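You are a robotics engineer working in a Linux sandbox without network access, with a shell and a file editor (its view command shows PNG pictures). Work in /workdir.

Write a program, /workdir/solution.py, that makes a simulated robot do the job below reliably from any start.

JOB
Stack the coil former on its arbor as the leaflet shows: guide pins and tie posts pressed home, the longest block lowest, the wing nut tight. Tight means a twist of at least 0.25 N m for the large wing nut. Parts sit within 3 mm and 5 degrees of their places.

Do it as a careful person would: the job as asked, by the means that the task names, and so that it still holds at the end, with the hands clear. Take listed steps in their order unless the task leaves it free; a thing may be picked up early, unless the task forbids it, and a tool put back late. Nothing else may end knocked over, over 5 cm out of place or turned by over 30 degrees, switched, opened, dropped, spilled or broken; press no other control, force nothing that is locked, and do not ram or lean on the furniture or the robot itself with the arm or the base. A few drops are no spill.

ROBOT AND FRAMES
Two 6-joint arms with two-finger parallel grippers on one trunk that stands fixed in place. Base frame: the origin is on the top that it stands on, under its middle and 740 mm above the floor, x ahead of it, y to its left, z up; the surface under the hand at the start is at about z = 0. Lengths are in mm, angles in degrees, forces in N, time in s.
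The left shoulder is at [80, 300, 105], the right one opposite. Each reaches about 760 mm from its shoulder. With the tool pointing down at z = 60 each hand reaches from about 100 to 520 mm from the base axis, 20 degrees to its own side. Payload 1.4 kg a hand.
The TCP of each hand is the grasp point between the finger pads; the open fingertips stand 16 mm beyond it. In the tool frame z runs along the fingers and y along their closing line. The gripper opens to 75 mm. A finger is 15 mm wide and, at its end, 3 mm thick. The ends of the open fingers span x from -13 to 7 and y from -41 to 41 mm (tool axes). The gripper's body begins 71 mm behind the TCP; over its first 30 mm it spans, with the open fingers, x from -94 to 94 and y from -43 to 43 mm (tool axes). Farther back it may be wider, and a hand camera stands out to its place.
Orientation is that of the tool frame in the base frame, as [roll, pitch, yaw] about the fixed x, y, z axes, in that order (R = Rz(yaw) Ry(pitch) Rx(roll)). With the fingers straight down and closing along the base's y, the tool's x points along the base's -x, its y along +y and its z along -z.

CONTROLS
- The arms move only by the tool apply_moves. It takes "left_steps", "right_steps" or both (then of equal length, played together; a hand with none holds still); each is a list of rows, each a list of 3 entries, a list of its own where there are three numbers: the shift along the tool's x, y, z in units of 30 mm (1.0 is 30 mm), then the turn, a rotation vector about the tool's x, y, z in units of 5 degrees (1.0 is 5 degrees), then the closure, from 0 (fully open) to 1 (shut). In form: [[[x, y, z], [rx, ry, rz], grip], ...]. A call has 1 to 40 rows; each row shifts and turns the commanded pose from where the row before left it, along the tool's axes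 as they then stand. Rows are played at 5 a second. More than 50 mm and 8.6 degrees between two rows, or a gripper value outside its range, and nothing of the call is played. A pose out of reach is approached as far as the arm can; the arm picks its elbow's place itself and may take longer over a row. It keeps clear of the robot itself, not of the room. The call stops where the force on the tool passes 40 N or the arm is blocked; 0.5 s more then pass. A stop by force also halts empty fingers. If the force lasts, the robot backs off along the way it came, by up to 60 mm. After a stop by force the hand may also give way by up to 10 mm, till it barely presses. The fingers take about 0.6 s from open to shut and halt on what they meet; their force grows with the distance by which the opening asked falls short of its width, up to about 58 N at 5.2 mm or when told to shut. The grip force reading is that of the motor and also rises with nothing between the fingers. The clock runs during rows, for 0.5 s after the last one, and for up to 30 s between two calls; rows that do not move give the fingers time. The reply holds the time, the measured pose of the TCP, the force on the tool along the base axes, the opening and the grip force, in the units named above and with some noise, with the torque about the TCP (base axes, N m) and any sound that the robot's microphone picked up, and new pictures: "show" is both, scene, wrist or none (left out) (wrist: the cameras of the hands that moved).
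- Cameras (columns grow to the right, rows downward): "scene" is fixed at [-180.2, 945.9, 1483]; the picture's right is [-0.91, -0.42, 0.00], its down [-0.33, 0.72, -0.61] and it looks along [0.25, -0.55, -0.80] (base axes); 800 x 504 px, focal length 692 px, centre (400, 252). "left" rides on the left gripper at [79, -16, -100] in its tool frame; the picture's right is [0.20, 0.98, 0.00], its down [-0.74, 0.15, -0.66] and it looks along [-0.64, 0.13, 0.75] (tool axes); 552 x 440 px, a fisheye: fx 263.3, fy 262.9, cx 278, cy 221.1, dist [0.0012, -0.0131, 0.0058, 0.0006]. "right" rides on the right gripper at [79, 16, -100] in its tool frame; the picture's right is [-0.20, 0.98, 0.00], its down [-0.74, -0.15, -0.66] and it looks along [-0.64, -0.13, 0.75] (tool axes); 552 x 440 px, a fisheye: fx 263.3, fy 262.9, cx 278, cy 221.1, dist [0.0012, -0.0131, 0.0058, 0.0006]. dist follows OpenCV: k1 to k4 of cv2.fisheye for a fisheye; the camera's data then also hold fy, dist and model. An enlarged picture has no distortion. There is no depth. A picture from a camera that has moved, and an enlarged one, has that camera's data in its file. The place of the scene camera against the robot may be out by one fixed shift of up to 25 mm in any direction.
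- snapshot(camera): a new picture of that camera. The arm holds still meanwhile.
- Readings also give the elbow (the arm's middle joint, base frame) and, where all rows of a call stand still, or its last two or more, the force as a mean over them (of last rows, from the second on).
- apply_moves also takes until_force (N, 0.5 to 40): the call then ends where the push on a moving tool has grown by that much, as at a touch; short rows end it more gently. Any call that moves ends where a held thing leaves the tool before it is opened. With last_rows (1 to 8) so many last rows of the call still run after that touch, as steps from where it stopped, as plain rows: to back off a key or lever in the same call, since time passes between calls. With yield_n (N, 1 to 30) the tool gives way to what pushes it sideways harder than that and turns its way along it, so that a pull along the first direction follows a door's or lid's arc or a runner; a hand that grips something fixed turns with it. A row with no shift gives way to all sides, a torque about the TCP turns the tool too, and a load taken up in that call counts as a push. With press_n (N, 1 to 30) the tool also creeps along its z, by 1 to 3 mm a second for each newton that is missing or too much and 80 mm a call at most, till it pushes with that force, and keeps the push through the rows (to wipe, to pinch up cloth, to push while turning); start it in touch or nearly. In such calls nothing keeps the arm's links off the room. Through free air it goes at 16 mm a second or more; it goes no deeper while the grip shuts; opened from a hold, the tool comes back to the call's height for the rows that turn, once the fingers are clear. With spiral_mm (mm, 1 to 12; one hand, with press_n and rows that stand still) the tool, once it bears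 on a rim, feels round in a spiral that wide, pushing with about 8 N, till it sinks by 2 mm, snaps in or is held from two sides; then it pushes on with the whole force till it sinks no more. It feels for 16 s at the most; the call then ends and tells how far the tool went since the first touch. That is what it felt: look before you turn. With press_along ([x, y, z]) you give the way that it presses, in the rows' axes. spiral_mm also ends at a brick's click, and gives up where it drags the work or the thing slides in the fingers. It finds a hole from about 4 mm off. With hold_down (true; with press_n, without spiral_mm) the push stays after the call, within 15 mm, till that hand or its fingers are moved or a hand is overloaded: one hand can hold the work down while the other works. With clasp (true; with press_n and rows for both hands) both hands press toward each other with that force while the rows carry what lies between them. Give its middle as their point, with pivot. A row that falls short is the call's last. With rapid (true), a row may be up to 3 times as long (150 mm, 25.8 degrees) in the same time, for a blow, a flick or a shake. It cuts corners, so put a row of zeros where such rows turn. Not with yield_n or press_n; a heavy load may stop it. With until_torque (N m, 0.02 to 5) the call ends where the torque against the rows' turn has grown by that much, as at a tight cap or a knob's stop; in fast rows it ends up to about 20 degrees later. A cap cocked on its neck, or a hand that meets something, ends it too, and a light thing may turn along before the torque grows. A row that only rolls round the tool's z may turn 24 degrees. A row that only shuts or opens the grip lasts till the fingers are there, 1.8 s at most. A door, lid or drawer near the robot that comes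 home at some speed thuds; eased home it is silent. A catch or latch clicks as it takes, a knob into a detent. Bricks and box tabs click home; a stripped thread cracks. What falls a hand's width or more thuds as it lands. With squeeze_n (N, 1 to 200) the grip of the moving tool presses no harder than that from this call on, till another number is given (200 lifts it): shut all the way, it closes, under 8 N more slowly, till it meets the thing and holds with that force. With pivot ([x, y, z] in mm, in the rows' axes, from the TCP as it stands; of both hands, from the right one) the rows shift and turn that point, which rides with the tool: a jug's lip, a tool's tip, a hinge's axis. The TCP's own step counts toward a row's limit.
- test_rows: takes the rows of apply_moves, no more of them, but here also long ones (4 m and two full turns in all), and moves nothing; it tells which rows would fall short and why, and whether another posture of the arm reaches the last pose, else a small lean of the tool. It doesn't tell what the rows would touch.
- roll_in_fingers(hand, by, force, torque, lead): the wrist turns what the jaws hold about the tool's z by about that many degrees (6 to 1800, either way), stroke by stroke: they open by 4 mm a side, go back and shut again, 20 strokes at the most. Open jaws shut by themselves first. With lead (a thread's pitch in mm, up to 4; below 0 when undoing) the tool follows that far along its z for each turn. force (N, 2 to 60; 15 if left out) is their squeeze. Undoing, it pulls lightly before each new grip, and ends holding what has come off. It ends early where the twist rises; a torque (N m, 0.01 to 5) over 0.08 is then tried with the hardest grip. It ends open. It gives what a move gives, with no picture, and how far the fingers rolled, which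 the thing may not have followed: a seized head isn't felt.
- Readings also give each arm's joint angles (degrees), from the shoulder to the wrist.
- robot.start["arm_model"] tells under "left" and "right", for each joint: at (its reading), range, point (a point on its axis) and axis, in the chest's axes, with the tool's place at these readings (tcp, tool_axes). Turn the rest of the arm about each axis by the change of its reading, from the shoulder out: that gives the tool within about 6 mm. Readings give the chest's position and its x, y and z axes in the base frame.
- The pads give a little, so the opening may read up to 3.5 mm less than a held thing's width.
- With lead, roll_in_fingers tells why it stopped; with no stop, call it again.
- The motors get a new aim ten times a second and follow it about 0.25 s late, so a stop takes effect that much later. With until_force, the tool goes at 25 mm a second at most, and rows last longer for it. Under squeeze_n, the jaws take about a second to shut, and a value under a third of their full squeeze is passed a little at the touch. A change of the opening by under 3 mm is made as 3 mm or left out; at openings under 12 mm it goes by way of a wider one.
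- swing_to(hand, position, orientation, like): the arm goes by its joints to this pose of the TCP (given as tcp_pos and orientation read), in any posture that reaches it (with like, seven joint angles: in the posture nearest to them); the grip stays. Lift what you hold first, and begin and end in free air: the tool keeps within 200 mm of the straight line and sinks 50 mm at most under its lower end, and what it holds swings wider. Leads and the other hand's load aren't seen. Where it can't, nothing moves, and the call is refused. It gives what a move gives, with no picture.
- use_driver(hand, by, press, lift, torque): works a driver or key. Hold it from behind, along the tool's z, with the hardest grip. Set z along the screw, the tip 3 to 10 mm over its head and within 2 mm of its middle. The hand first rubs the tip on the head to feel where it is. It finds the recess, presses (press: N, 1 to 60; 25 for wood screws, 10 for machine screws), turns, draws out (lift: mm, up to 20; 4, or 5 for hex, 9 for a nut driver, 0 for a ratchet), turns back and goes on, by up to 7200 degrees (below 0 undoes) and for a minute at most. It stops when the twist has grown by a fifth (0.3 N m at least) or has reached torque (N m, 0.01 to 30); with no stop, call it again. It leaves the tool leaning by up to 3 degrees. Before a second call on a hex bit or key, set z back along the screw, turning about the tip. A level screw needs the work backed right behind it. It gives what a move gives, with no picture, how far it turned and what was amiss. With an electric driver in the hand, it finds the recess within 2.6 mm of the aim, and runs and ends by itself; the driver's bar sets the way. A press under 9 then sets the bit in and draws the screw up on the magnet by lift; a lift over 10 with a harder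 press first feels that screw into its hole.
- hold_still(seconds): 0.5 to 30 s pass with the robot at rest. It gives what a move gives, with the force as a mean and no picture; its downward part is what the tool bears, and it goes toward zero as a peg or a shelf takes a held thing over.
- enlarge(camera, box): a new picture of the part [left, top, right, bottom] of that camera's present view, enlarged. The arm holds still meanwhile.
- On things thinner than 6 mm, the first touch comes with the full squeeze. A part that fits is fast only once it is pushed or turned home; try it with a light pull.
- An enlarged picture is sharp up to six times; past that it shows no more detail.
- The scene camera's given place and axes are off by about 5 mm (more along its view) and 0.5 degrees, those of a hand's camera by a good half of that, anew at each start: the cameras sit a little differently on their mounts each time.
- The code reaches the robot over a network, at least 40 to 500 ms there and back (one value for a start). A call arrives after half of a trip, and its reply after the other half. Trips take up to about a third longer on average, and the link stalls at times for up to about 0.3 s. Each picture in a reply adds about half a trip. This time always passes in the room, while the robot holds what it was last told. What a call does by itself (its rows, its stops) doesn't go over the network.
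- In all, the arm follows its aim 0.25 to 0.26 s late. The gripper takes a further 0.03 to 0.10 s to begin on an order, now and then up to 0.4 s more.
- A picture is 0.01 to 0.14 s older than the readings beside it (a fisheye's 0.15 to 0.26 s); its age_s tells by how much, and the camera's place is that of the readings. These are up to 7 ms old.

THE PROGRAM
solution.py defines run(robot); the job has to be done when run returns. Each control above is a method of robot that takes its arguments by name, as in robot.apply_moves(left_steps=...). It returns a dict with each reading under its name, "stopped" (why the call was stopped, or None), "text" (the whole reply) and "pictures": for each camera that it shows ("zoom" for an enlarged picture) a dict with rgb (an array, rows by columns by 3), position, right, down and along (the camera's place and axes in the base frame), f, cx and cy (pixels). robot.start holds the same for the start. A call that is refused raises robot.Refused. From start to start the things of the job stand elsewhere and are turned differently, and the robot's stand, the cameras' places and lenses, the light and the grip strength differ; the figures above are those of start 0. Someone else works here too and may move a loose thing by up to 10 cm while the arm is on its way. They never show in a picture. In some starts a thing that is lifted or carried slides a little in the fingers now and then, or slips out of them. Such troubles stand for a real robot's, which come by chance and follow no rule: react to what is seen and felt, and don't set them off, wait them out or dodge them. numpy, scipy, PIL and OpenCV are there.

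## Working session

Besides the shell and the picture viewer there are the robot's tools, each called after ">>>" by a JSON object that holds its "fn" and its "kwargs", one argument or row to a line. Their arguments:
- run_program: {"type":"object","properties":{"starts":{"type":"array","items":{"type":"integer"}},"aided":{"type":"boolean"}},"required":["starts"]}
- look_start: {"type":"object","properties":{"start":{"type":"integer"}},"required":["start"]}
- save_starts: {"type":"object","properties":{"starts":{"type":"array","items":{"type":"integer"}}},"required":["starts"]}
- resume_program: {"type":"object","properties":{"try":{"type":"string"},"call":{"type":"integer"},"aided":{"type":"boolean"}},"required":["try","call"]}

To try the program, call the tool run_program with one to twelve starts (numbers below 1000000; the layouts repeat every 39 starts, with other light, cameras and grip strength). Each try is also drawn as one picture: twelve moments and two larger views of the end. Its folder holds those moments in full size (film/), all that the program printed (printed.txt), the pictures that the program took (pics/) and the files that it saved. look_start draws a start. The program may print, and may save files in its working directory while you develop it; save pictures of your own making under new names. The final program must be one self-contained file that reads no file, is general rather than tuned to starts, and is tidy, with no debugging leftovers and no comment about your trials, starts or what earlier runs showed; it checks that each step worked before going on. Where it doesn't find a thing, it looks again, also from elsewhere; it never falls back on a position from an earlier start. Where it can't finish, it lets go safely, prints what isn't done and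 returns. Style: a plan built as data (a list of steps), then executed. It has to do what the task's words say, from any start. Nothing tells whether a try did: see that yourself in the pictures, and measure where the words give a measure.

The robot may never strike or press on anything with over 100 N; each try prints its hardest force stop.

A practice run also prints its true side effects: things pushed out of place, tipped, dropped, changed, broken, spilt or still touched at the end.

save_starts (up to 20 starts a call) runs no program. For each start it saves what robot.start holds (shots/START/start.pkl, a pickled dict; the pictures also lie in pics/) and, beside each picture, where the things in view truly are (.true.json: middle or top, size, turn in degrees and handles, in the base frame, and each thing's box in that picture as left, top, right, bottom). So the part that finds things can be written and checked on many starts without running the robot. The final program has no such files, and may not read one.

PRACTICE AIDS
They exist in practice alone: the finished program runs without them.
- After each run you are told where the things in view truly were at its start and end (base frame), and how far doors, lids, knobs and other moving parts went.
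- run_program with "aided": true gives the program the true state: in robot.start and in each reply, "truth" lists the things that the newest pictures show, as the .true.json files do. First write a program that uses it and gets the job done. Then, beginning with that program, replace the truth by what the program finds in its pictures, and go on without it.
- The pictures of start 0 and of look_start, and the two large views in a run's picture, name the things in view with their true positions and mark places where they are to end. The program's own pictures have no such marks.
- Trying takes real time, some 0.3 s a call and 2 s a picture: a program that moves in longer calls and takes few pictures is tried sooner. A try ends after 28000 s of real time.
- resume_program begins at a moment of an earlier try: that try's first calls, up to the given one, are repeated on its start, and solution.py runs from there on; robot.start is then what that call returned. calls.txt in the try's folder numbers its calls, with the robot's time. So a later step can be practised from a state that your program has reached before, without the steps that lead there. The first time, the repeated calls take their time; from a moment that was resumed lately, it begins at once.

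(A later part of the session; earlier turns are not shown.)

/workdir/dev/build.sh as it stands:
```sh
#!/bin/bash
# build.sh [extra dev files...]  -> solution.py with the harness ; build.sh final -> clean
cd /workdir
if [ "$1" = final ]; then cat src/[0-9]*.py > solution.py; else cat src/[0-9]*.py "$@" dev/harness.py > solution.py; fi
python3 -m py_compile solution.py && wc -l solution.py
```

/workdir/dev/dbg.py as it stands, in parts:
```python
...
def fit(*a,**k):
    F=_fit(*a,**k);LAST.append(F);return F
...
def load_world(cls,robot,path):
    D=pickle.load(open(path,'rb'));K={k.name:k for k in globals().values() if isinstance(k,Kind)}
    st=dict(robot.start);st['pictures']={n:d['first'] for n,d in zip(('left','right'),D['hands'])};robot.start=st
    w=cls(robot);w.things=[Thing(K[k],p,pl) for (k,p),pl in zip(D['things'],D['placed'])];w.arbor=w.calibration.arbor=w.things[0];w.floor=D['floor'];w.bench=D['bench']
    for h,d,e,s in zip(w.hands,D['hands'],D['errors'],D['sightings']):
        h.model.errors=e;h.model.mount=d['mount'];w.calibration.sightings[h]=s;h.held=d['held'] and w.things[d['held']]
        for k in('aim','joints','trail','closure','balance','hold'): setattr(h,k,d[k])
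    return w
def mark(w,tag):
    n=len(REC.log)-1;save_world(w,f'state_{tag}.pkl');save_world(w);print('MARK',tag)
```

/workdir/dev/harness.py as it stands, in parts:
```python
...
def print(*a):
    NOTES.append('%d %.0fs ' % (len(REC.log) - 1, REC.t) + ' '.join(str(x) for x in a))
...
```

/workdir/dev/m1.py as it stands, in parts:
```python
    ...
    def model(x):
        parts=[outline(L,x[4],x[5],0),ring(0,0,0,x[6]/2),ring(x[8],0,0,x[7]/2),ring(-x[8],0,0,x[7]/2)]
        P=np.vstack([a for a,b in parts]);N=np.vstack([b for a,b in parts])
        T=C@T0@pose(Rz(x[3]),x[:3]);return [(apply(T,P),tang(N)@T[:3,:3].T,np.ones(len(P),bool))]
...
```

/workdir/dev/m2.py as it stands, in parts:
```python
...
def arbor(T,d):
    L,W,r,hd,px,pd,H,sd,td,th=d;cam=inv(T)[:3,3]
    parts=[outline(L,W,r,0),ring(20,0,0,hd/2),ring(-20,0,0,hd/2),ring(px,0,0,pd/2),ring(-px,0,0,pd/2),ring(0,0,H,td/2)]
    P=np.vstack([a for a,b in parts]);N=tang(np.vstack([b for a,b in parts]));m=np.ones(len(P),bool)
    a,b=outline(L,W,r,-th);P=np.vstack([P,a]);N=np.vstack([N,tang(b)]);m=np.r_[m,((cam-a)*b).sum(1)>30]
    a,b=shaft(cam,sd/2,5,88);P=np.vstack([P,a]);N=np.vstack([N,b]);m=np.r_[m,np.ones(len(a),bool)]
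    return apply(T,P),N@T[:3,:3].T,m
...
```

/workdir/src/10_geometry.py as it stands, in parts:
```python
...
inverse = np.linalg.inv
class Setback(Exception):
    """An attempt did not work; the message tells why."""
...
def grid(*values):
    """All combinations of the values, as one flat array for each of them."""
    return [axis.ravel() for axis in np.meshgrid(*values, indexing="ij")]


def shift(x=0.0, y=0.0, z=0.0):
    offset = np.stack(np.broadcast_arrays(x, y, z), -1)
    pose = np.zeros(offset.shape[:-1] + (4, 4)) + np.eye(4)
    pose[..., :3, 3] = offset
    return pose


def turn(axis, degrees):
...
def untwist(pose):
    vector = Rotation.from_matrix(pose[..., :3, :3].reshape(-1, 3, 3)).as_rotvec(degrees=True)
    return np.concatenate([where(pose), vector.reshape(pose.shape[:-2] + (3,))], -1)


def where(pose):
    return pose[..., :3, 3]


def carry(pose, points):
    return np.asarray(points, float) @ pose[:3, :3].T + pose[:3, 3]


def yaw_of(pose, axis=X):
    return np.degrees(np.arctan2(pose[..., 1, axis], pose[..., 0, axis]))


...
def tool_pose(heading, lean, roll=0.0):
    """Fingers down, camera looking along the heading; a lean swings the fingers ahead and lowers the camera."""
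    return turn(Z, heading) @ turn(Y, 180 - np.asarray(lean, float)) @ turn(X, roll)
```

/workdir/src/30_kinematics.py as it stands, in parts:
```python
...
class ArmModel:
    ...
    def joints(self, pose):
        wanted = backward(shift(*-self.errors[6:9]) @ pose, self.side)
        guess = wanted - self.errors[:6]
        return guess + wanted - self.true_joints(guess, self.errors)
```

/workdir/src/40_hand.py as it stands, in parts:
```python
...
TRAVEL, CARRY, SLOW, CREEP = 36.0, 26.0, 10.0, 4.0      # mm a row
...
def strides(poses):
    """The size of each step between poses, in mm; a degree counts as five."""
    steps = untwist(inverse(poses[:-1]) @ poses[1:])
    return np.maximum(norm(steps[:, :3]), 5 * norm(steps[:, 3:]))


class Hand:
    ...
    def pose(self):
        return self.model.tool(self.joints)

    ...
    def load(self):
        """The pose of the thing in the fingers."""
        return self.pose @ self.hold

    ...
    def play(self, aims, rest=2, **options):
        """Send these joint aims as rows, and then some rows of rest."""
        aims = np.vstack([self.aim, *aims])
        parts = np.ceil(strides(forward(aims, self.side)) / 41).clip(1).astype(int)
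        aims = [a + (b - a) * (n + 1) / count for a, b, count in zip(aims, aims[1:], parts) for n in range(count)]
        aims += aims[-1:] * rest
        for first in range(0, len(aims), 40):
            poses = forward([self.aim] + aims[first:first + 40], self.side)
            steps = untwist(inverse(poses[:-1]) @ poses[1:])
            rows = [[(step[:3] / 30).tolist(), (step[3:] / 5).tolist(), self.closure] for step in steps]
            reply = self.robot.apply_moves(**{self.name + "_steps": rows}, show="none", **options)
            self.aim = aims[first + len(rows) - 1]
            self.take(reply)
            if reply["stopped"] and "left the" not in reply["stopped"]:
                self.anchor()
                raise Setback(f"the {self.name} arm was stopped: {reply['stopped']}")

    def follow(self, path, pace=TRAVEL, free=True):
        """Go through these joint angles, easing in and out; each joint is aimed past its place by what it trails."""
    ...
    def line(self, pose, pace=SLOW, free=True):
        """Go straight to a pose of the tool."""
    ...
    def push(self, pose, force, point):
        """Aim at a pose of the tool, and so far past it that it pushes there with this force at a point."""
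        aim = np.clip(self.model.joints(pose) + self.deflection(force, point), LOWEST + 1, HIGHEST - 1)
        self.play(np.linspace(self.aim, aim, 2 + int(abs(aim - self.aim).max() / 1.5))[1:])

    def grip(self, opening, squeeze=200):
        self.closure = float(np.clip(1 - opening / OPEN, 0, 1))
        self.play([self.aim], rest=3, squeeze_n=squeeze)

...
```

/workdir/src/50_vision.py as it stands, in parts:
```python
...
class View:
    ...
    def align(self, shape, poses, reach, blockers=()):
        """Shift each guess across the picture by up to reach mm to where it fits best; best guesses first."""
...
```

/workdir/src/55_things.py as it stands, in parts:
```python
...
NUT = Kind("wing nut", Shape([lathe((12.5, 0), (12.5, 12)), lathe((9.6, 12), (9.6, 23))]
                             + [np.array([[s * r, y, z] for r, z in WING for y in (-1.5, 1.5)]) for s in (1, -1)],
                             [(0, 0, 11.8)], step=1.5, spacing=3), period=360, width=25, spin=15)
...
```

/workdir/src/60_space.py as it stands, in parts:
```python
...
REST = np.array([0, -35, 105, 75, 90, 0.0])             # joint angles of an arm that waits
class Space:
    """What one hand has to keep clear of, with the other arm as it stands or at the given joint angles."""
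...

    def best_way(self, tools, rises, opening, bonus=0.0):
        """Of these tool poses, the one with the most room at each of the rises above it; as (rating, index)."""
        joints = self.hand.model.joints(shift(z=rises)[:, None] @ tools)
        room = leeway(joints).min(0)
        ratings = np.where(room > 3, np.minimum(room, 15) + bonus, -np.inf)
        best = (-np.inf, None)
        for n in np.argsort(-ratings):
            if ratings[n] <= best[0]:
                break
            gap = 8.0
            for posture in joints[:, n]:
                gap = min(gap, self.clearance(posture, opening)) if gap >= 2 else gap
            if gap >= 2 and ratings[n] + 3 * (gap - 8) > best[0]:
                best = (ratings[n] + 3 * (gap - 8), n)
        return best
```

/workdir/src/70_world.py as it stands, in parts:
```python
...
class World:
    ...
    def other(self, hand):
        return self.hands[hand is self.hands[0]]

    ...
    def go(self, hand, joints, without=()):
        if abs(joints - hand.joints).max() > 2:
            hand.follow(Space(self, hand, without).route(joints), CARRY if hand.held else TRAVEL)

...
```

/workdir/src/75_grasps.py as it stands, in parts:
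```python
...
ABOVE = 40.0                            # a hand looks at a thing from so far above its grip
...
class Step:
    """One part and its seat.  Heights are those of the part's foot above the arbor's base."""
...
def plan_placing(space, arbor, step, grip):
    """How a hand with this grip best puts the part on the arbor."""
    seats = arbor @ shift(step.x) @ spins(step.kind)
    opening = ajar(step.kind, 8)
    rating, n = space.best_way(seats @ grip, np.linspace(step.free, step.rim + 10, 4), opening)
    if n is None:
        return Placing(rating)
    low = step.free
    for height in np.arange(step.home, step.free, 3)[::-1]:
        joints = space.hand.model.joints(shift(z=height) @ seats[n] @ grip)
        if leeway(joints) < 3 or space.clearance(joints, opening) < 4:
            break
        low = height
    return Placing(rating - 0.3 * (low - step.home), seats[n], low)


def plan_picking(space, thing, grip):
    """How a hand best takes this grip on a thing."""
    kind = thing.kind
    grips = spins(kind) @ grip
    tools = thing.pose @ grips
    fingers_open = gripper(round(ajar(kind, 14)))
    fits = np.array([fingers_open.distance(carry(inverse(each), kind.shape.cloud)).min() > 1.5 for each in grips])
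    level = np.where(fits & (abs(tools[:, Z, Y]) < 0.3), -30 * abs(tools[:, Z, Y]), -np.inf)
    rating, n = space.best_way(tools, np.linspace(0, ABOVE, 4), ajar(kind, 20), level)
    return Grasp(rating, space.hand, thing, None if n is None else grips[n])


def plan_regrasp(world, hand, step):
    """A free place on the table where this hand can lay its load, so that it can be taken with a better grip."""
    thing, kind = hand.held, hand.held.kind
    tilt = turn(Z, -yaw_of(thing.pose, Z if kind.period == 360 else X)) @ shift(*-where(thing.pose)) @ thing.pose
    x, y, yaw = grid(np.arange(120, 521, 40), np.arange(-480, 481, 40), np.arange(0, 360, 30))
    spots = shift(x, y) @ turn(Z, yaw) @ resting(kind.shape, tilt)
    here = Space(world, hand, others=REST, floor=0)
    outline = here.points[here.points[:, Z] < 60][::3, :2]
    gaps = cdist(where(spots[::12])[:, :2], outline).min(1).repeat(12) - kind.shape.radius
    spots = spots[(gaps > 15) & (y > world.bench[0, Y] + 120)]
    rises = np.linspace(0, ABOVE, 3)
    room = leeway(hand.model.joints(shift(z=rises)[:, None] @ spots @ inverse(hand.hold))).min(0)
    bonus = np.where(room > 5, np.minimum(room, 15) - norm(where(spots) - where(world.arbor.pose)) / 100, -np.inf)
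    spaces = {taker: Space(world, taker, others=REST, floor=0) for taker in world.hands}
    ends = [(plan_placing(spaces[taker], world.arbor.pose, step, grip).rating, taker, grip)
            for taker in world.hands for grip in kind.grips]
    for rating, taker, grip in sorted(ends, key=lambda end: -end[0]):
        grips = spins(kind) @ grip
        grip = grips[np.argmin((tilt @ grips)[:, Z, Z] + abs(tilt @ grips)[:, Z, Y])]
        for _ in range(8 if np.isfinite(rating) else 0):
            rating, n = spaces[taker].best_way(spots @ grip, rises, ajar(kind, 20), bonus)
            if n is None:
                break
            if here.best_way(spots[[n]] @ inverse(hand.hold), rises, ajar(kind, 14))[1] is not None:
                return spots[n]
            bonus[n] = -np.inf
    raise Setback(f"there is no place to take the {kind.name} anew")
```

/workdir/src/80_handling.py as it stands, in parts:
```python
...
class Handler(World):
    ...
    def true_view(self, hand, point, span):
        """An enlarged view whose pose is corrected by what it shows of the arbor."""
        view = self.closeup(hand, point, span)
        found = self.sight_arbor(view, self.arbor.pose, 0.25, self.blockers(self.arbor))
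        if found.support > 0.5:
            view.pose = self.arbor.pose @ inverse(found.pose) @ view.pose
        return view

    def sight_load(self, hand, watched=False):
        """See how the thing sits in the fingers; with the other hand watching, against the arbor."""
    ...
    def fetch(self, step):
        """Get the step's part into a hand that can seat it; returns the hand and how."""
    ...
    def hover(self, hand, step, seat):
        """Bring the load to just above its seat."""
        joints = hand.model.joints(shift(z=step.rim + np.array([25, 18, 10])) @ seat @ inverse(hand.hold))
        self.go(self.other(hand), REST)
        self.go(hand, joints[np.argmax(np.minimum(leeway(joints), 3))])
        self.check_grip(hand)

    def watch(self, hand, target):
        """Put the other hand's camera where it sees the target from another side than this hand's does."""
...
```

View /workdir/runs/014_start134/film.png

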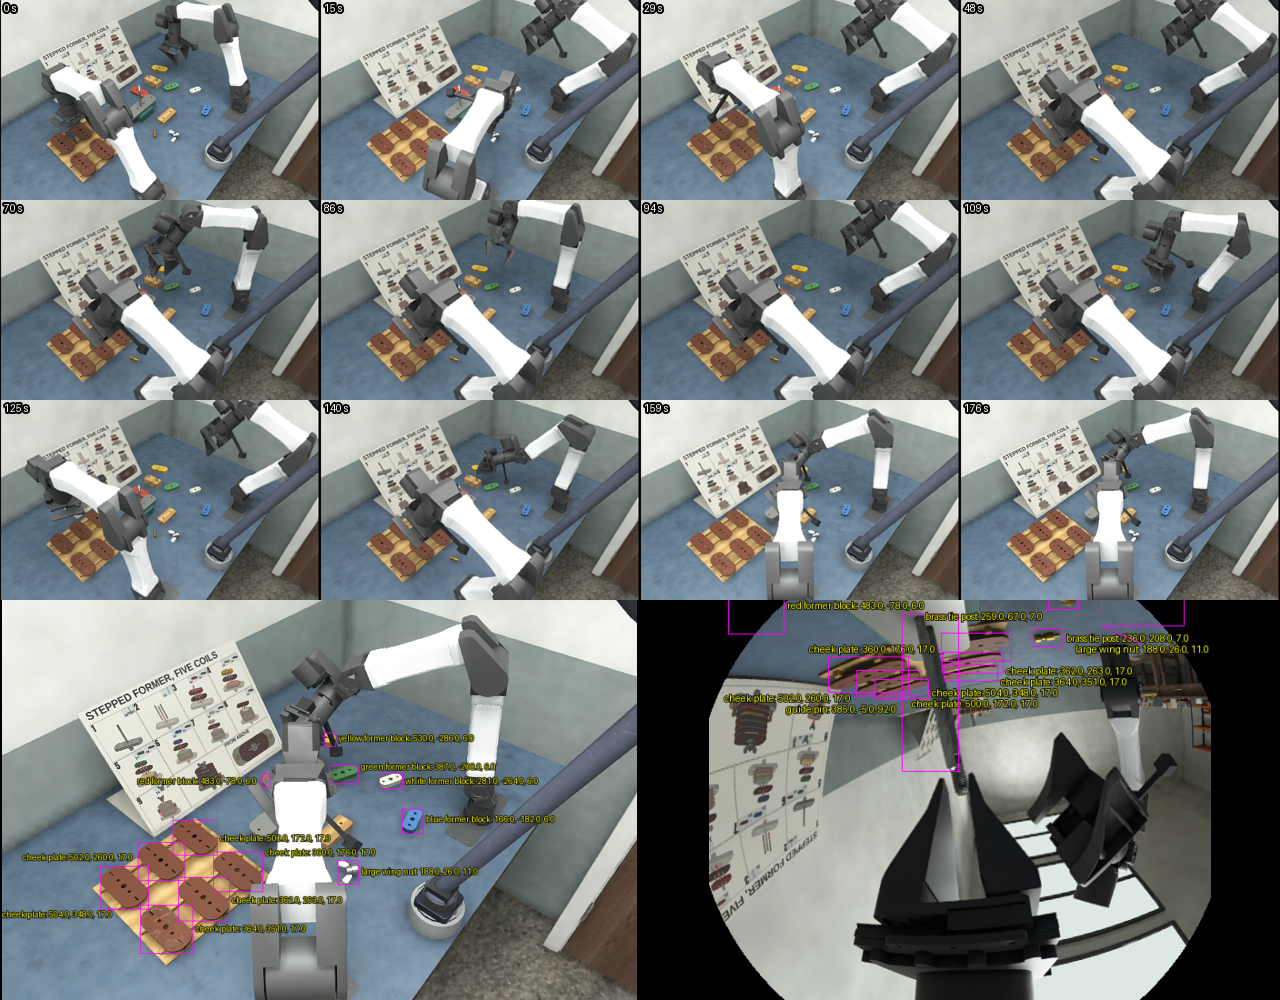

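```bash
cd /workdir; cat runs/014_start134/printed.txt; tail -30 runs/014_start134/calls.txt; ls tmp | head -80; python3 -c "
import json
d=json.load(open('shots/17/pics/000_scene.true.json'))
for t in d['things']: print(t)
print({k:v for k,v in d.items() if k!='things'})
"
```

```text
85 176s MARK end | wall 217 cpu 29
56 135.6 s enlarge
57 137.7 s apply_moves
58 139.9 s apply_moves
59 141.5 s apply_moves
60 143.2 s apply_moves
61 145.4 s apply_moves
62 145.6 s enlarge
63 149.8 s apply_moves
64 151.2 s apply_moves
65 154.4 s apply_moves
66 154.6 s enlarge
67 154.9 s enlarge
68 157.1 s apply_moves
69 158.8 s apply_moves
70 158.9 s enlarge
71 159.2 s enlarge
72 161.6 s apply_moves
73 161.8 s enlarge
74 162.1 s enlarge
75 163.9 s apply_moves
76 165.1 s apply_moves
77 166.6 s apply_moves
78 168.0 s apply_moves
79 169.4 s apply_moves
80 169.6 s enlarge
81 169.8 s enlarge
82 172.5 s apply_moves
83 173.9 s apply_moves
84 176.2 s apply_moves
85 176.3 s enlarge
a.py
b.py
cal010.pkl
cal_129.pkl
cal_130.pkl
cal_131.pkl
cal_132.pkl
calib.pkl
o1
o2
s2.png
{'name': 'cheek plate', 'centre': [364.0, 351.0, 17.0], 'size': [116.0, 56.0, 5.0], 'yaw': -1.0, 'tilt': 0, 'foot_top_z': [14.0, 19.0], 'box': [252, 356, 292, 393]}
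{'name': 'red former block', 'centre': [483.0, -78.0, 6.0], 'size': [100.0, 44.0, 12.0], 'yaw': 5.0, 'tilt': 0, 'foot_top_z': [0.0, 12.0], 'box': [349, 244, 381, 268]}
{'name': 'cheek plate', 'centre': [362.0, 263.0, 17.0], 'size': [116.0, 56.0, 5.0], 'yaw': -1.0, 'tilt': 0, 'foot_top_z': [14.0, 19.0], 'box': [280, 335, 320, 370]}
{'name': 'yellow former block', 'centre': [530.0, -286.0, 6.0], 'size': [90.0, 40.0, 12.0], 'yaw': 20.0, 'tilt': 0, 'foot_top_z': [0.0, 12.0], 'box': [389, 203, 418, 219]}
{'name': 'cheek plate', 'centre': [360.0, 176.0, 17.0], 'size': [116.0, 56.0, 5.0], 'yaw': -1.0, 'tilt': 0, 'foot_top_z': [14.0, 19.0]}
{'name': 'green former block', 'centre': [387.0, -208.0, 6.0], 'size': [80.0, 36.0, 12.0], 'yaw': 67.0, 'tilt': 0, 'foot_top_z': [0.0, 12.0], 'box': [408, 240, 435, 257]}
{'name': 'cheek plate', 'centre': [504.0, 348.0, 17.0], 'size': [116.0, 56.0, 5.0], 'yaw': -1.0, 'tilt': 0, 'foot_top_z': [14.0, 19.0], 'box': [218, 323, 256, 358]}
{'name': 'blue former block', 'centre': [166.0, -182.0, 6.0], 'size': [70.0, 32.0, 12.0], 'yaw': 104.0, 'tilt': 0, 'foot_top_z': [0.0, 12.0], 'box': [467, 285, 486, 307]}
{'name': 'cheek plate', 'centre': [502.0, 260.0, 17.0], 'size': [116.0, 56.0, 5.0], 'yaw': -1.0, 'tilt': 0, 'foot_top_z': [14.0, 19.0], 'box': [260, 313, 284, 337]}
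{'name': 'white former block', 'centre': [281.0, -264.0, 6.0], 'size': [60.0, 28.0, 12.0], 'yaw': -114.0, 'tilt': 0, 'foot_top_z': [0.0, 12.0], 'box': [453, 251, 473, 264]}
{'name': 'cheek plate', 'centre': [500.0, 172.0, 17.0], 'size': [116.0, 56.0, 5.0], 'yaw': -1.0, 'tilt': 0, 'foot_top_z': [14.0, 19.0]}
{'name': 'guide pin', 'centre': [453.0, -175.0, 59.0], 'size': [6.0, 6.0, 108.0], 'yaw': -85.0, 'tilt': 2, 'foot_top_z': [5.0, 113.0], 'box': [395, 216, 398, 238]}
{'name': 'guide pin', 'centre': [503.0, -171.0, 59.0], 'size': [6.0, 6.0, 108.0], 'yaw': -85.0, 'tilt': 2, 'foot_top_z': [5.0, 113.0], 'box': [381, 208, 384, 230]}
{'name': 'brass tie post', 'centre': [259.0, 67.0, 7.0], 'size': [13.0, 13.0, 40.0], 'yaw': -47.0, 'tilt': 90, 'foot_top_z': [0.0, 13.0], 'box': [383, 325, 389, 339]}
{'name': 'brass tie post', 'centre': [236.0, 208.0, 7.0], 'size': [13.0, 13.0, 40.0], 'yaw': -159.0, 'tilt': 90, 'foot_top_z': [0.0, 13.0]}
{'name': 'large wing nut', 'centre': [188.0, 26.0, 11.0], 'size': [50.0, 25.0, 36.0], 'yaw': 145.0, 'tilt': 91, 'foot_top_z': [-10.0, 33.0], 'box': [409, 327, 425, 347]}
{'time_s': 0.0}
```

```bash
cd /workdir; cat > src/85_steps.py <<'EOF'
# ---------------------------------------------------------------------------------------------- seating the parts

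TIP = shift(1.5, 0, 16)                 # the end of the shut fingers, in the tool frame


def height(hand, seat):
    """How far the hand's load is above its seat."""
    return (inverse(seat) @ hand.load)[Z, 3]


def lower(hand, seat, to, pace=CREEP, free=True):
    hand.line(shift(z=to) @ seat @ inverse(hand.hold), pace, free)


def bear_down(hand, seat, force):
    hand.push(shift(z=height(hand, seat) - min(force, 2)) @ seat @ inverse(hand.hold), (0, 0, -force), where(seat))


class Builder(Handler):
    """Seats the parts on the arbor."""

    def present(self, step):
        """Fetch the step's part and hold it over its seat, in sight of both cameras."""
        hand, placing = self.fetch(step)
        self.hover(hand, step, placing.seat)
        self.watch(hand, carry(placing.seat, (0, 0, step.rim + 5)))
        self.sight_load(hand, watched=True)
        return hand, placing

    def sight_seated(self, hand, thing, seat, heights, turns=(0,)):
        """See with this hand's camera how high, and how far turned, a part sits on the arbor."""
        shape = thing.kind.shape
        view = self.true_view(hand, carry(seat, shape.middle + (0, 0, np.mean(heights))), 130 + np.ptp(heights))
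        blockers = self.blockers(thing)
        guesses = [shift(z=up) @ seat @ turn(Z, by) for up in heights for by in turns]
        fits = []
        for guess in view.align(shape, guesses, 1.5, blockers)[:5]:
            start = shift(*(where(seat) - where(guess))[:2]) @ guess
            fits.append(fit(shape, start, start, (0.5, 0.5, 3, 2, 2, 6), [view], blockers, guess=guess))
        found = max(fits, key=lambda found: found.support, default=None)
        if not found or found.support < 0.5:
            raise Setback(f"the {thing.kind.name} does not show on the arbor")
        thing.pose = found.pose
        return (inverse(seat) @ found.pose)[Z, 3]


EOF
cat > dev/e10.py <<'EOF'

def rel(w,h): return untwist(inverse(w.seat)@h.load)
def run(robot):
    w=load_world(Builder,robot,'/workdir/runs/014_start134/state_surveyed.pkl')
    step=Step(0,NUT,0,120,114,114)
    h,p=w.present(step);s=w.seat=p.seat;nut=h.held;print(h.name,h.joints.round(),rel(w,h));mark(w,'presented')
    for k in range(5):
        lower(h,s,127,SLOW);lower(h,s,123);w.sight_load(h,True);print(rel(w,h))
        lower(h,s,108,free=False);print('down',rel(w,h),h.force);w.sight_load(h,True);print(rel(w,h))
        if height(h,s)<119: break
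    bear_down(h,s,3);print('3N',rel(w,h),h.force);w.sight_load(h,True);print(rel(w,h));mark(w,'on')
EOF
dev/build.sh dev/dbg.py dev/e10.py
```

```text
1575 solution.py
```

>>> {"fn": "resume_program", "kwargs": {
  "try": "014_start134",
  "call": 52
}}

```text
start 134: the program ran to its end; ended at 170 s after 24 calls; force stops 0; side effects: cf nut is still touched; picture: runs/015_start134/film.png
truly, at the start (base frame, mm): cheek plate middle [364.0, 351.0, 17.0], turned -1.0 degrees; red former block middle [483.0, -78.0, 6.0], turned 5.0 degrees; cheek plate middle [362.0, 263.0, 17.0], turned -1.0 degrees; yellow former block middle [530.0, -286.0, 6.0], turned 20.0 degrees; cheek plate middle [360.0, 176.0, 17.0], turned -1.0 degrees; green former block middle [387.0, -208.0, 6.0], turned 67.0 degrees; cheek plate middle [504.0, 348.0, 17.0], turned -1.0 degrees; blue former block middle [166.0, -182.0, 6.0], turned 104.0 degrees; cheek plate middle [502.0, 260.0, 17.0], turned -1.0 degrees; white former block middle [281.0, -264.0, 6.0], turned -114.0 degrees; cheek plate middle [500.0, 172.0, 17.0], turned -1.0 degrees; guide pin middle [453.0, -175.0, 59.0], turned -85.0 degrees; guide pin middle [503.0, -171.0, 59.0], turned -85.0 degrees; brass tie post middle [259.0, 67.0, 7.0], turned -47.0 degrees; brass tie post middle [236.0, 208.0, 7.0], turned -159.0 degrees; large wing nut middle [188.0, 26.0, 11.0], turned 145.0 degrees
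truly, at the end (base frame, mm): cheek plate middle [364.0, 351.0, 17.0], turned -1.0 degrees; red former block middle [483.0, -78.0, 6.0], turned 5.0 degrees; cheek plate middle [362.0, 263.0, 17.0], turned -1.0 degrees; yellow former block middle [530.0, -286.0, 6.0], turned 20.0 degrees; cheek plate middle [360.0, 176.0, 17.0], turned -1.0 degrees; green former block middle [387.0, -208.0, 6.0], turned 67.0 degrees; cheek plate middle [504.0, 348.0, 17.0], turned -1.0 degrees; blue former block middle [166.0, -182.0, 6.0], turned 104.0 degrees; cheek plate middle [502.0, 260.0, 17.0], turned -1.0 degrees; white former block middle [281.0, -264.0, 6.0], turned -114.0 degrees; cheek plate middle [500.0, 172.0, 17.0], turned -1.0 degrees; guide pin middle [453.0, -175.0, 59.0], turned -85.0 degrees; guide pin middle [503.0, -171.0, 59.0], turned -85.0 degrees; brass tie post middle [259.0, 67.0, 7.0], turned -47.0 degrees; brass tie post middle [236.0, 208.0, 7.0], turned -159.0 degrees; large wing nut middle [385.0, 16.0, 171.0], turned -45.0 degrees
24 169s MARK on | wall 66 cpu 5
```

```bash
cd /workdir; cat runs/015_start134/notes.txt; ls runs/015_start134/pics | grep png | tr '\n' ' '; tail -5 runs/015_start134/calls.txt; cat dev/sheet.py
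```

```text
0 125s choose wing nut left 26 lean -60 [-6. 10.  9.] at [187.  30.  11.]
8 143s load 0.82 [ 0.86  0.52 -0.6   0.58  0.07 -0.58] w 22.9
14 159s load 0.71 [-1.2  -0.09  0.84  4.89  0.88 -3.52] w 22.1
14 159s left [16. 26. 83. 68. 29. 92.] [  0.92   2.94 142.26   0.05   0.06   6.05]
14 159s MARK presented
18 163s load 0.74 [-0.89 -0.07 -0.71  0.2   0.04 -0.28] w 22.1
18 163s [ -1.27   2.28 120.96   0.71   0.07   0.15]
19 166s down [ -0.13  -0.19 110.92  -0.35  -0.58   0.11] [ 0.12  0.4  -0.01]
21 166s load 0.72 [ 0.02  0.04 -0.1   0.05 -0.15  0.06] w 22.1
21 166s [ -0.19  -0.11 110.96  -0.19  -0.59   0.13]
22 169s 3N [ -1.73   0.73 104.84   0.75   0.4   -0.07] [-0.7  -2.36  0.09]
24 169s load 0.66 [ 0.06 -0.23  0.7  -0.4   0.02  0.12] w 22.1
24 169s [ -1.36   0.2  104.52   0.7    0.49  -0.48]
24 169s MARK on
068_left.png 072_zoom.png 078_zoom.png 084_zoom.png 085_zoom.png 089_zoom.png 090_zoom.png 092_zoom.png 093_zoom.png 095_zoom.png 096_zoom.png 72 166.5 s enlarge
73 166.8 s enlarge
74 169.0 s apply_moves
75 169.1 s enlarge
76 169.4 s enlarge
import sys,cv2,numpy as np
def sheet(files,out,cols=3,w=None,labels=None):
    ims=[cv2.imread(f) if isinstance(f,str) else f for f in files]
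    if w: ims=[cv2.resize(i,(w,int(i.shape[0]*w/i.shape[1])),interpolation=cv2.INTER_AREA if w<i.shape[1] else cv2.INTER_CUBIC) for i in ims]
    H=max(i.shape[0] for i in ims);W=max(i.shape[1] for i in ims)
    rows=(len(ims)+cols-1)//cols
    S=np.zeros((rows*H,cols*W,3),np.uint8)
    for k,i in enumerate(ims):
        r,c=divmod(k,cols);S[r*H:r*H+i.shape[0],c*W:c*W+i.shape[1]]=i
        t=labels[k] if labels else (files[k][-28:] if isinstance(files[k],str) else str(k))
        cv2.putText(S,t,(c*W+3,r*H+13),0,0.45,(0,255,255),1)
    cv2.imwrite(out,S)
if __name__=='__main__':
    sheet(sys.argv[4:],sys.argv[1],int(sys.argv[2]),int(sys.argv[3]) or None)
```

```bash
cd /workdir; P=runs/015_start134/pics; python3 dev/sheet.py tmp/s.png 3 380 $P/078_zoom.png $P/084_zoom.png $P/085_zoom.png $P/092_zoom.png $P/095_zoom.png $P/096_zoom.png
```

```text
(no output)
```

View /workdir/tmp/s.png

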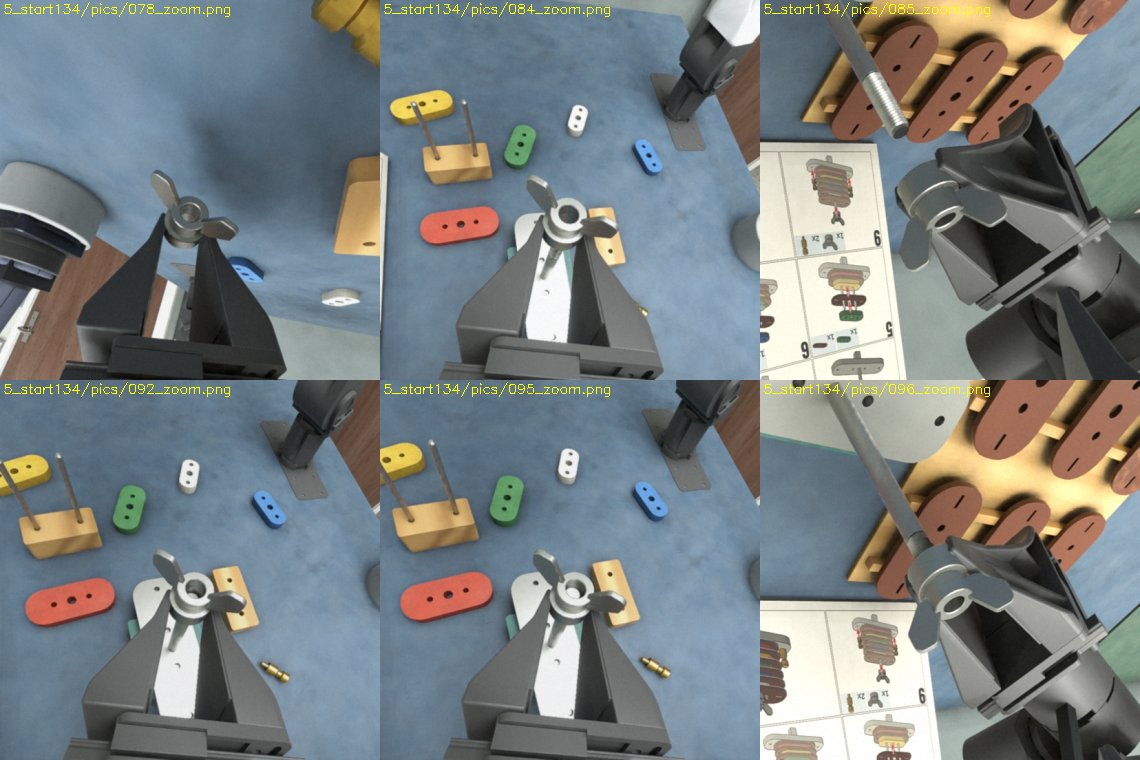

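```bash
cd /workdir; cat > dev/e10.py <<'EOF'

def rel(w,h): return untwist(inverse(w.seat)@h.load)
def run(robot):
    w=load_world(Builder,robot,'/workdir/runs/015_start134/state_on.pkl')
    h=w.hands[0];nut=h.held;r=untwist(inverse(w.arbor.pose)@h.load);s=w.seat=w.arbor.pose@turn(Z,15*round(yaw_of(inverse(w.arbor.pose)@h.load)/15))
    print(rel(w,h))
    for k in range(9):
        z=height(h,s);bear_down(h,s,3);print('3N',rel(w,h),h.force)
        if z-height(h,s)<.5 or height(h,s)<70: break
    w.sight_load(h,True);print(rel(w,h));mark(w,'on')
EOF
dev/build.sh dev/dbg.py dev/e10.py
```

```text
1574 solution.py
```

>>> {"fn": "resume_program", "kwargs": {
  "try": "015_start134",
  "call": 76
}}

```text
start 134: the program ran to its end; ended at 174 s after 5 calls; force stops 0; side effects: cf nut is still touched; picture: runs/016_start134/film.png
truly, at the start (base frame, mm): cheek plate middle [364.0, 351.0, 17.0], turned -1.0 degrees; red former block middle [483.0, -78.0, 6.0], turned 5.0 degrees; cheek plate middle [362.0, 263.0, 17.0], turned -1.0 degrees; yellow former block middle [530.0, -286.0, 6.0], turned 20.0 degrees; cheek plate middle [360.0, 176.0, 17.0], turned -1.0 degrees; green former block middle [387.0, -208.0, 6.0], turned 67.0 degrees; cheek plate middle [504.0, 348.0, 17.0], turned -1.0 degrees; blue former block middle [166.0, -182.0, 6.0], turned 104.0 degrees; cheek plate middle [502.0, 260.0, 17.0], turned -1.0 degrees; white former block middle [281.0, -264.0, 6.0], turned -114.0 degrees; cheek plate middle [500.0, 172.0, 17.0], turned -1.0 degrees; guide pin middle [453.0, -175.0, 59.0], turned -85.0 degrees; guide pin middle [503.0, -171.0, 59.0], turned -85.0 degrees; brass tie post middle [259.0, 67.0, 7.0], turned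 -47.0 degrees; brass tie post middle [236.0, 208.0, 7.0], turned -159.0 degrees; large wing nut middle [188.0, 26.0, 11.0], turned 145.0 degrees
truly, at the end (base frame, mm): cheek plate middle [364.0, 351.0, 17.0], turned -1.0 degrees; red former block middle [483.0, -78.0, 6.0], turned 5.0 degrees; cheek plate middle [362.0, 263.0, 17.0], turned -1.0 degrees; yellow former block middle [530.0, -286.0, 6.0], turned 20.0 degrees; cheek plate middle [360.0, 176.0, 17.0], turned -1.0 degrees; green former block middle [387.0, -208.0, 6.0], turned 67.0 degrees; cheek plate middle [504.0, 348.0, 17.0], turned -1.0 degrees; blue former block middle [166.0, -182.0, 6.0], turned 104.0 degrees; cheek plate middle [502.0, 260.0, 17.0], turned -1.0 degrees; white former block middle [281.0, -264.0, 6.0], turned -114.0 degrees; cheek plate middle [500.0, 172.0, 17.0], turned -1.0 degrees; guide pin middle [453.0, -175.0, 59.0], turned -85.0 degrees; guide pin middle [503.0, -171.0, 59.0], turned -85.0 degrees; brass tie post middle [259.0, 67.0, 7.0], turned -47.0 degrees; brass tie post middle [236.0, 208.0, 7.0], turned -159.0 degrees; large wing nut middle [385.0, 15.0, 165.0], turned -44.0 degrees
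5 173s MARK on | wall 11 cpu 1
```

```bash
cd /workdir; cat runs/016_start134/notes.txt; tail -1 runs/016_start134/calls.txt; python3 - <<'EOF'
import pickle
L=pickle.load(open('runs/016_start134/log.pkl','rb'))
for n,(a,k,r) in enumerate(L):
    print(n,a,[ (x,r[x]) for x in r if 'sound' in x or 'heard' in x], r['text'][-200:] if n==len(L)-3 else '')
print(L[-3][2].keys())
EOF
```

```text
0 169s [ -1.36   0.2  104.52   0.7    0.49  -0.48]
1 171s 3N [ -1.07  -0.11 100.4    1.29   0.34  -0.69] [ 0.38 -2.27  0.82]
2 172s 3N [-0.2   0.32 98.01  0.85  0.66 -0.09] [ 1.73 -0.73  2.74]
3 173s 3N [-0.2   0.69 98.    0.4   0.44 -0.06] [1.81 0.22 5.44]
5 173s load 0.56 [ 0.06  1.51  0.83  0.51  0.83 -0.48] w 22.1
5 173s [-1.15 -0.66 97.75 -0.42  0.24  0.61]
5 173s MARK on
81 173.8 s enlarge
0 start [] 
1 apply_moves [] 
2 apply_moves [] 
3 apply_moves [] t_elbow: [64.0, -297.9, 368.9]
left joints allow a turn about the tool's z of: [210.0, -30.0]
chest position: [-0.1, -0.0, 104.9]
chest axes: [[1.0, 0.0, 0.0001], [0.0, 1.0, 0.0], [-0.0001, 0.0, 1.0]]
4 enlarge [] 
5 enlarge [] 
dict_keys(['stopped', 'text', 't', 'left_tcp_pos', 'left_orientation', 'left_ft_force', 'left_mean force', 'left_torque', 'left_grip_width', 'left_grasp_force', 'left_joint angles', 'left_elbow', 'right_tcp_pos', 'right_orientation', 'right_ft_force', 'right_mean force', 'right_torque', 'right_grip_width', 'right_grasp_force', 'right_joint angles', 'right_elbow', "left joints allow a turn about the tool's z of", 'chest position', 'chest axes', 'pictures'])
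```

```bash
cd /workdir
python3 - <<'EOF'
import re
def sub(f,a,b,n=1):
    s=open(f).read();assert a in s,(f,a);open(f,'w').write(s.replace(a,b) if n==0 else s.replace(a,b,n))
sub('src/60_space.py','''    def best_way(self, tools, rises, opening, bonus=0.0):
        """Of these tool poses, the one with the most room at each of the rises above it; as (rating, index)."""
        joints = self.hand.model.joints(shift(z=rises)[:, None] @ tools)''','''    def best_way(self, tools, moves, opening, bonus=0.0):
        """Of these tool poses, the one with the most room after each of the moves; as (rating, index)."""
        joints = self.hand.model.joints(moves[:, None] @ tools)''')
sub('src/75_grasps.py','np.linspace(step.free, step.rim + 10, 4), opening)','shift(z=np.linspace(step.free, step.rim + 10, 4)), opening)')
sub('src/75_grasps.py','space.best_way(tools, np.linspace(0, ABOVE, 4), ajar','space.best_way(tools, shift(z=np.linspace(0, ABOVE, 4)), ajar')
sub('src/75_grasps.py','rises = np.linspace(0, ABOVE, 3)','rises = shift(z=np.linspace(0, ABOVE, 3))')
sub('src/75_grasps.py','shift(z=rises)[:, None] @ spots','rises[:, None] @ spots')
EOF
cat > dev/e10.py <<'EOF'

def rel(w,h): return untwist(inverse(w.seat)@h.load)
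def orbit(seat,angles,heights):
    return shift(*where(seat@turn(Z,angles)@shift(17.5,0,heights+25)).T)
def run(robot):
    w=load_world(Builder,robot,'/workdir/runs/016_start134/state_on.pkl')
    h=w.hands[0];nut=h.held;s=w.seat=w.arbor.pose
    bear_down(h,s,0);h.grip(45);nut.pose,h.held=h.load,None;h.line(h.pose@shift(z=-45))
    def see(hand,hs=np.arange(86,102,2)):
        z=w.sight_seated(hand,nut,s,hs,range(0,180,10));a=yaw_of(inverse(s)@nut.pose);print('nut',untwist(inverse(s)@nut.pose),round(a%180),round(LAST[-1].support,2));return z,a
    z,a=see(w.hands[1])
    heading,lean=grid(np.arange(0,360,15),np.arange(15,56,5));tools=tool_pose(heading,lean)@inverse(TIP)
    ring=np.vstack([orbit(s,np.arange(0,360,90),90),orbit(s,np.arange(0,360,90),125)])
    (r,n),h=max(((Space(w,h,[nut],REST,0).best_way(tools,ring,0,-abs(lean-20)/2),h) for h in w.hands),key=lambda o:o[0][0])
    print(h.name,r,heading[n],lean[n]);T=tools[n]
    w.go(w.other(h),REST);h.grip(0);a+=90
    w.go(h,h.model.joints(orbit(s,a,z+28)@T));z,a2=see(h);h.line(orbit(s,a,z)@T);mark(w,'spin')
    for k in range(5):
        ang=a-np.arange(1,25)*15;h.follow(h.model.joints(orbit(s,ang,z)@T),7,False)
        print('lag',untwist(inverse(orbit(s,a,z)@T)@h.pose),h.force);z,_=see(h,z+np.arange(-6,2,1.5))
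    mark(w,'spun')
EOF
dev/build.sh dev/dbg.py dev/e10.py
```

```text
1585 solution.py
```

>>> {"fn": "resume_program", "kwargs": {
  "try": "016_start134",
  "call": 81
}}

```text
start 134: the program ran to its end; ended at 188 s after 4 calls; force stops 0; side effects: cf arbor is still touched; picture: runs/017_start134/film.png
truly, at the start (base frame, mm): cheek plate middle [364.0, 351.0, 17.0], turned -1.0 degrees; red former block middle [483.0, -78.0, 6.0], turned 5.0 degrees; cheek plate middle [362.0, 263.0, 17.0], turned -1.0 degrees; yellow former block middle [530.0, -286.0, 6.0], turned 20.0 degrees; cheek plate middle [360.0, 176.0, 17.0], turned -1.0 degrees; green former block middle [387.0, -208.0, 6.0], turned 67.0 degrees; cheek plate middle [504.0, 348.0, 17.0], turned -1.0 degrees; blue former block middle [166.0, -182.0, 6.0], turned 104.0 degrees; cheek plate middle [502.0, 260.0, 17.0], turned -1.0 degrees; white former block middle [281.0, -264.0, 6.0], turned -114.0 degrees; cheek plate middle [500.0, 172.0, 17.0], turned -1.0 degrees; guide pin middle [453.0, -175.0, 59.0], turned -85.0 degrees; guide pin middle [503.0, -171.0, 59.0], turned -85.0 degrees; brass tie post middle [259.0, 67.0, 7.0], turned -47.0 degrees; brass tie post middle [236.0, 208.0, 7.0], turned -159.0 degrees; large wing nut middle [188.0, 26.0, 11.0], turned 145.0 degrees
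truly, at the end (base frame, mm): cheek plate middle [364.0, 351.0, 17.0], turned -1.0 degrees; red former block middle [483.0, -78.0, 6.0], turned 5.0 degrees; cheek plate middle [362.0, 263.0, 17.0], turned -1.0 degrees; yellow former block middle [530.0, -286.0, 6.0], turned 20.0 degrees; cheek plate middle [360.0, 176.0, 17.0], turned -1.0 degrees; green former block middle [387.0, -208.0, 6.0], turned 67.0 degrees; cheek plate middle [504.0, 348.0, 17.0], turned -1.0 degrees; blue former block middle [166.0, -182.0, 6.0], turned 104.0 degrees; cheek plate middle [502.0, 260.0, 17.0], turned -1.0 degrees; white former block middle [281.0, -264.0, 6.0], turned -114.0 degrees; cheek plate middle [500.0, 172.0, 17.0], turned -1.0 degrees; guide pin middle [453.0, -175.0, 59.0], turned -85.0 degrees; guide pin middle [503.0, -171.0, 59.0], turned -85.0 degrees; brass tie post middle [259.0, 67.0, 7.0], turned -47.0 degrees; brass tie post middle [236.0, 208.0, 7.0], turned -159.0 degrees; large wing nut middle [381.0, 13.0, 166.0], turned 168.0 degrees
CRASH
^^^^
  File "solution.py", line 447, in line
    raise Setback(f"the {self.name} arm cannot reach so far")
<run_path>.Setback: the left arm cannot reach so far
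 | wall 19 cpu 0
```

```bash
cd /workdir; cat runs/017_start134/notes.txt; tail -1 runs/017_start134/calls.txt; python3 dev/sheet.py tmp/s.png 4 300 runs/017_start134/pics/*zoom.png
```

```text
1 179s STOPPED stopped in row 20 (left hand): the held thing left the tool; the commanded pose is now the measured one
4 188s Traceback (most recent call last):
  File "solution.py", line 1580, in run
    try: _run(REC)
         ~~~~^^^^^
  File "solution.py", line 1540, in run
    bear_down(h,s,0);h.grip(45);nut.pose,h.held=h.load,None;h.line(h.pose@shift(z=-45))
                                                            ~~~~~~^^^^^^^^^^^^^^^^^^^^^
  File "solution.py", line 447, in line
    raise Setback(f"the {self.name} arm cannot reach so far")
<run_path>.Setback: the left arm cannot reach so far

85 188.4 s apply_moves
```

View /workdir/tmp/s.png

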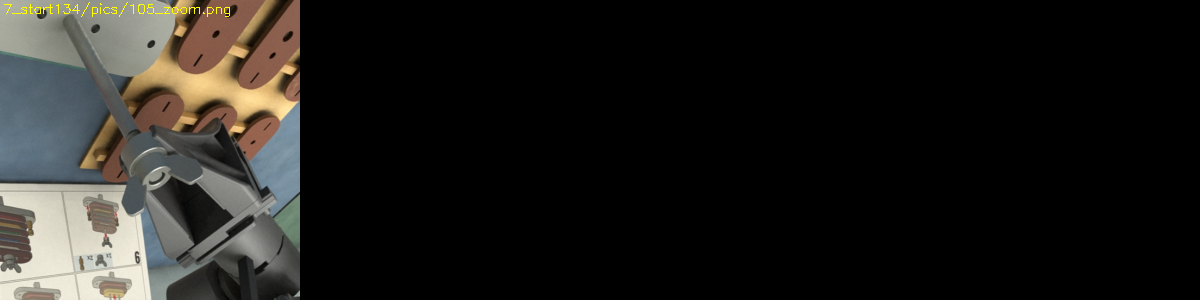

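```bash
cd /workdir; cat > dev/sub.py <<'EOF'
def sub(f,a,b,n=1):
    f='/workdir/'+f;s=open(f).read();assert a in s,(f,a);open(f,'w').write(s.replace(a,b) if n==0 else s.replace(a,b,n))
EOF
python3 - <<'EOF'
import sys;sys.path.insert(0,'dev')
from sub import sub
sub('src/40_hand.py','''if reply["stopped"] and "left the" not in reply["stopped"]:''','''if reply["stopped"]:''')
sub('src/40_hand.py','''        aim = np.clip(self.model.joints(pose) + self.deflection''','''        if strides(np.array([self.pose, pose]))[0] > 50:
            raise Setback(f"the {self.name} hand is not where it should push")
        aim = np.clip(self.model.joints(pose) + self.deflection''')
sub('dev/e10.py','s=w.seat=w.arbor.pose\n',"s=w.seat=w.arbor.pose@turn(Z,yaw_of(inverse(w.arbor.pose)@h.load))\n")
EOF
dev/build.sh dev/dbg.py dev/e10.py
```

```text
1587 solution.py
```

>>> {"fn": "resume_program", "kwargs": {
  "try": "016_start134",
  "call": 81
}}

```text
start 134: the program ran to its end; ended at 224 s after 19 calls; force stops 0; side effects: cf nut is still touched; picture: runs/018_start134/film.png
truly, at the start (base frame, mm): cheek plate middle [364.0, 351.0, 17.0], turned -1.0 degrees; red former block middle [483.0, -78.0, 6.0], turned 5.0 degrees; cheek plate middle [362.0, 263.0, 17.0], turned -1.0 degrees; yellow former block middle [530.0, -286.0, 6.0], turned 20.0 degrees; cheek plate middle [360.0, 176.0, 17.0], turned -1.0 degrees; green former block middle [387.0, -208.0, 6.0], turned 67.0 degrees; cheek plate middle [504.0, 348.0, 17.0], turned -1.0 degrees; blue former block middle [166.0, -182.0, 6.0], turned 104.0 degrees; cheek plate middle [502.0, 260.0, 17.0], turned -1.0 degrees; white former block middle [281.0, -264.0, 6.0], turned -114.0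 degrees; cheek plate middle [500.0, 172.0, 17.0], turned -1.0 degrees; guide pin middle [453.0, -175.0, 59.0], turned -85.0 degrees; guide pin middle [503.0, -171.0, 59.0], turned -85.0 degrees; brass tie post middle [259.0, 67.0, 7.0], turned -47.0 degrees; brass tie post middle [236.0, 208.0, 7.0], turned -159.0 degrees; large wing nut middle [188.0, 26.0, 11.0], turned 145.0 degrees
truly, at the end (base frame, mm): cheek plate middle [364.0, 351.0, 17.0], turned -1.0 degrees; red former block middle [483.0, -78.0, 6.0], turned 5.0 degrees; cheek plate middle [362.0, 263.0, 17.0], turned -1.0 degrees; yellow former block middle [530.0, -286.0, 6.0], turned 20.0 degrees; cheek plate middle [360.0, 176.0, 17.0], turned -1.0 degrees; green former block middle [387.0, -208.0, 6.0], turned 67.0 degrees; cheek plate middle [504.0, 348.0, 17.0], turned -1.0 degrees; blue former block middle [166.0, -182.0, 6.0], turned 104.0 degrees; cheek plate middle [502.0, 260.0, 17.0], turned -1.0 degrees; white former block middle [281.0, -264.0, 6.0], turned -114.0 degrees; cheek plate middle [500.0, 172.0, 17.0], turned -1.0 degrees; guide pin middle [453.0, -175.0, 59.0], turned -85.0 degrees; guide pin middle [503.0, -171.0, 59.0], turned -85.0 degrees; brass tie post middle [259.0, 67.0, 7.0], turned -47.0 degrees; brass tie post middle [236.0, 208.0, 7.0], turned -159.0 degrees; large wing nut middle [385.0, 15.0, 165.0], turned -79.0 degrees
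19 224s MARK spun | wall 66 cpu 7
```

```bash
cd /workdir; cat runs/018_start134/notes.txt; tail -1 runs/018_start134/calls.txt; python3 dev/sheet.py tmp/s.png 4 300 runs/018_start134/pics/*zoom.png
```

```text
4 179s nut [ 0.18  0.2  98.28  1.58 -0.19 -1.16] 179 0.69
4 179s left -5.365779963226203 315 25
8 192s nut [ 0.12  0.26 98.94 -0.25 -2.32  0.26] 0 0.58
9 196s MARK spin
10 200s lag [  6.34 -14.81  -4.52   3.43   0.91   0.05] [-4.78  0.47 -0.68]
11 200s nut [  0.5    0.33  99.4   -0.27   0.48 159.57] 160 0.51
12 206s lag [  5.15 -15.35  -3.05   3.07   0.91   0.15] [-4.46  0.22 -1.25]
13 206s nut [  0.92   0.27  98.26  -2.53  -2.02 159.36] 159 0.53
14 212s lag [  4.96 -15.02  -3.95   3.28   0.71  -0.03] [-4.06  0.42 -0.92]
15 212s nut [  0.42   0.08  98.51  -1.07  -0.08 151.09] 151 0.66
16 218s lag [  5.04 -14.67  -3.96   3.24   0.9   -0.13] [-4.39  0.19 -1.09]
17 218s nut [  0.53   0.02  98.39  -0.57   0.31 149.24] 149 0.56
18 224s lag [  3.77 -14.46  -3.82   3.37   0.82   0.15] [-4.2   0.5  -0.99]
19 224s nut [  0.99   0.25  98.11  -1.92  -2.81 149.32] 149 0.56
19 224s MARK spun
100 224.2 s enlarge
```

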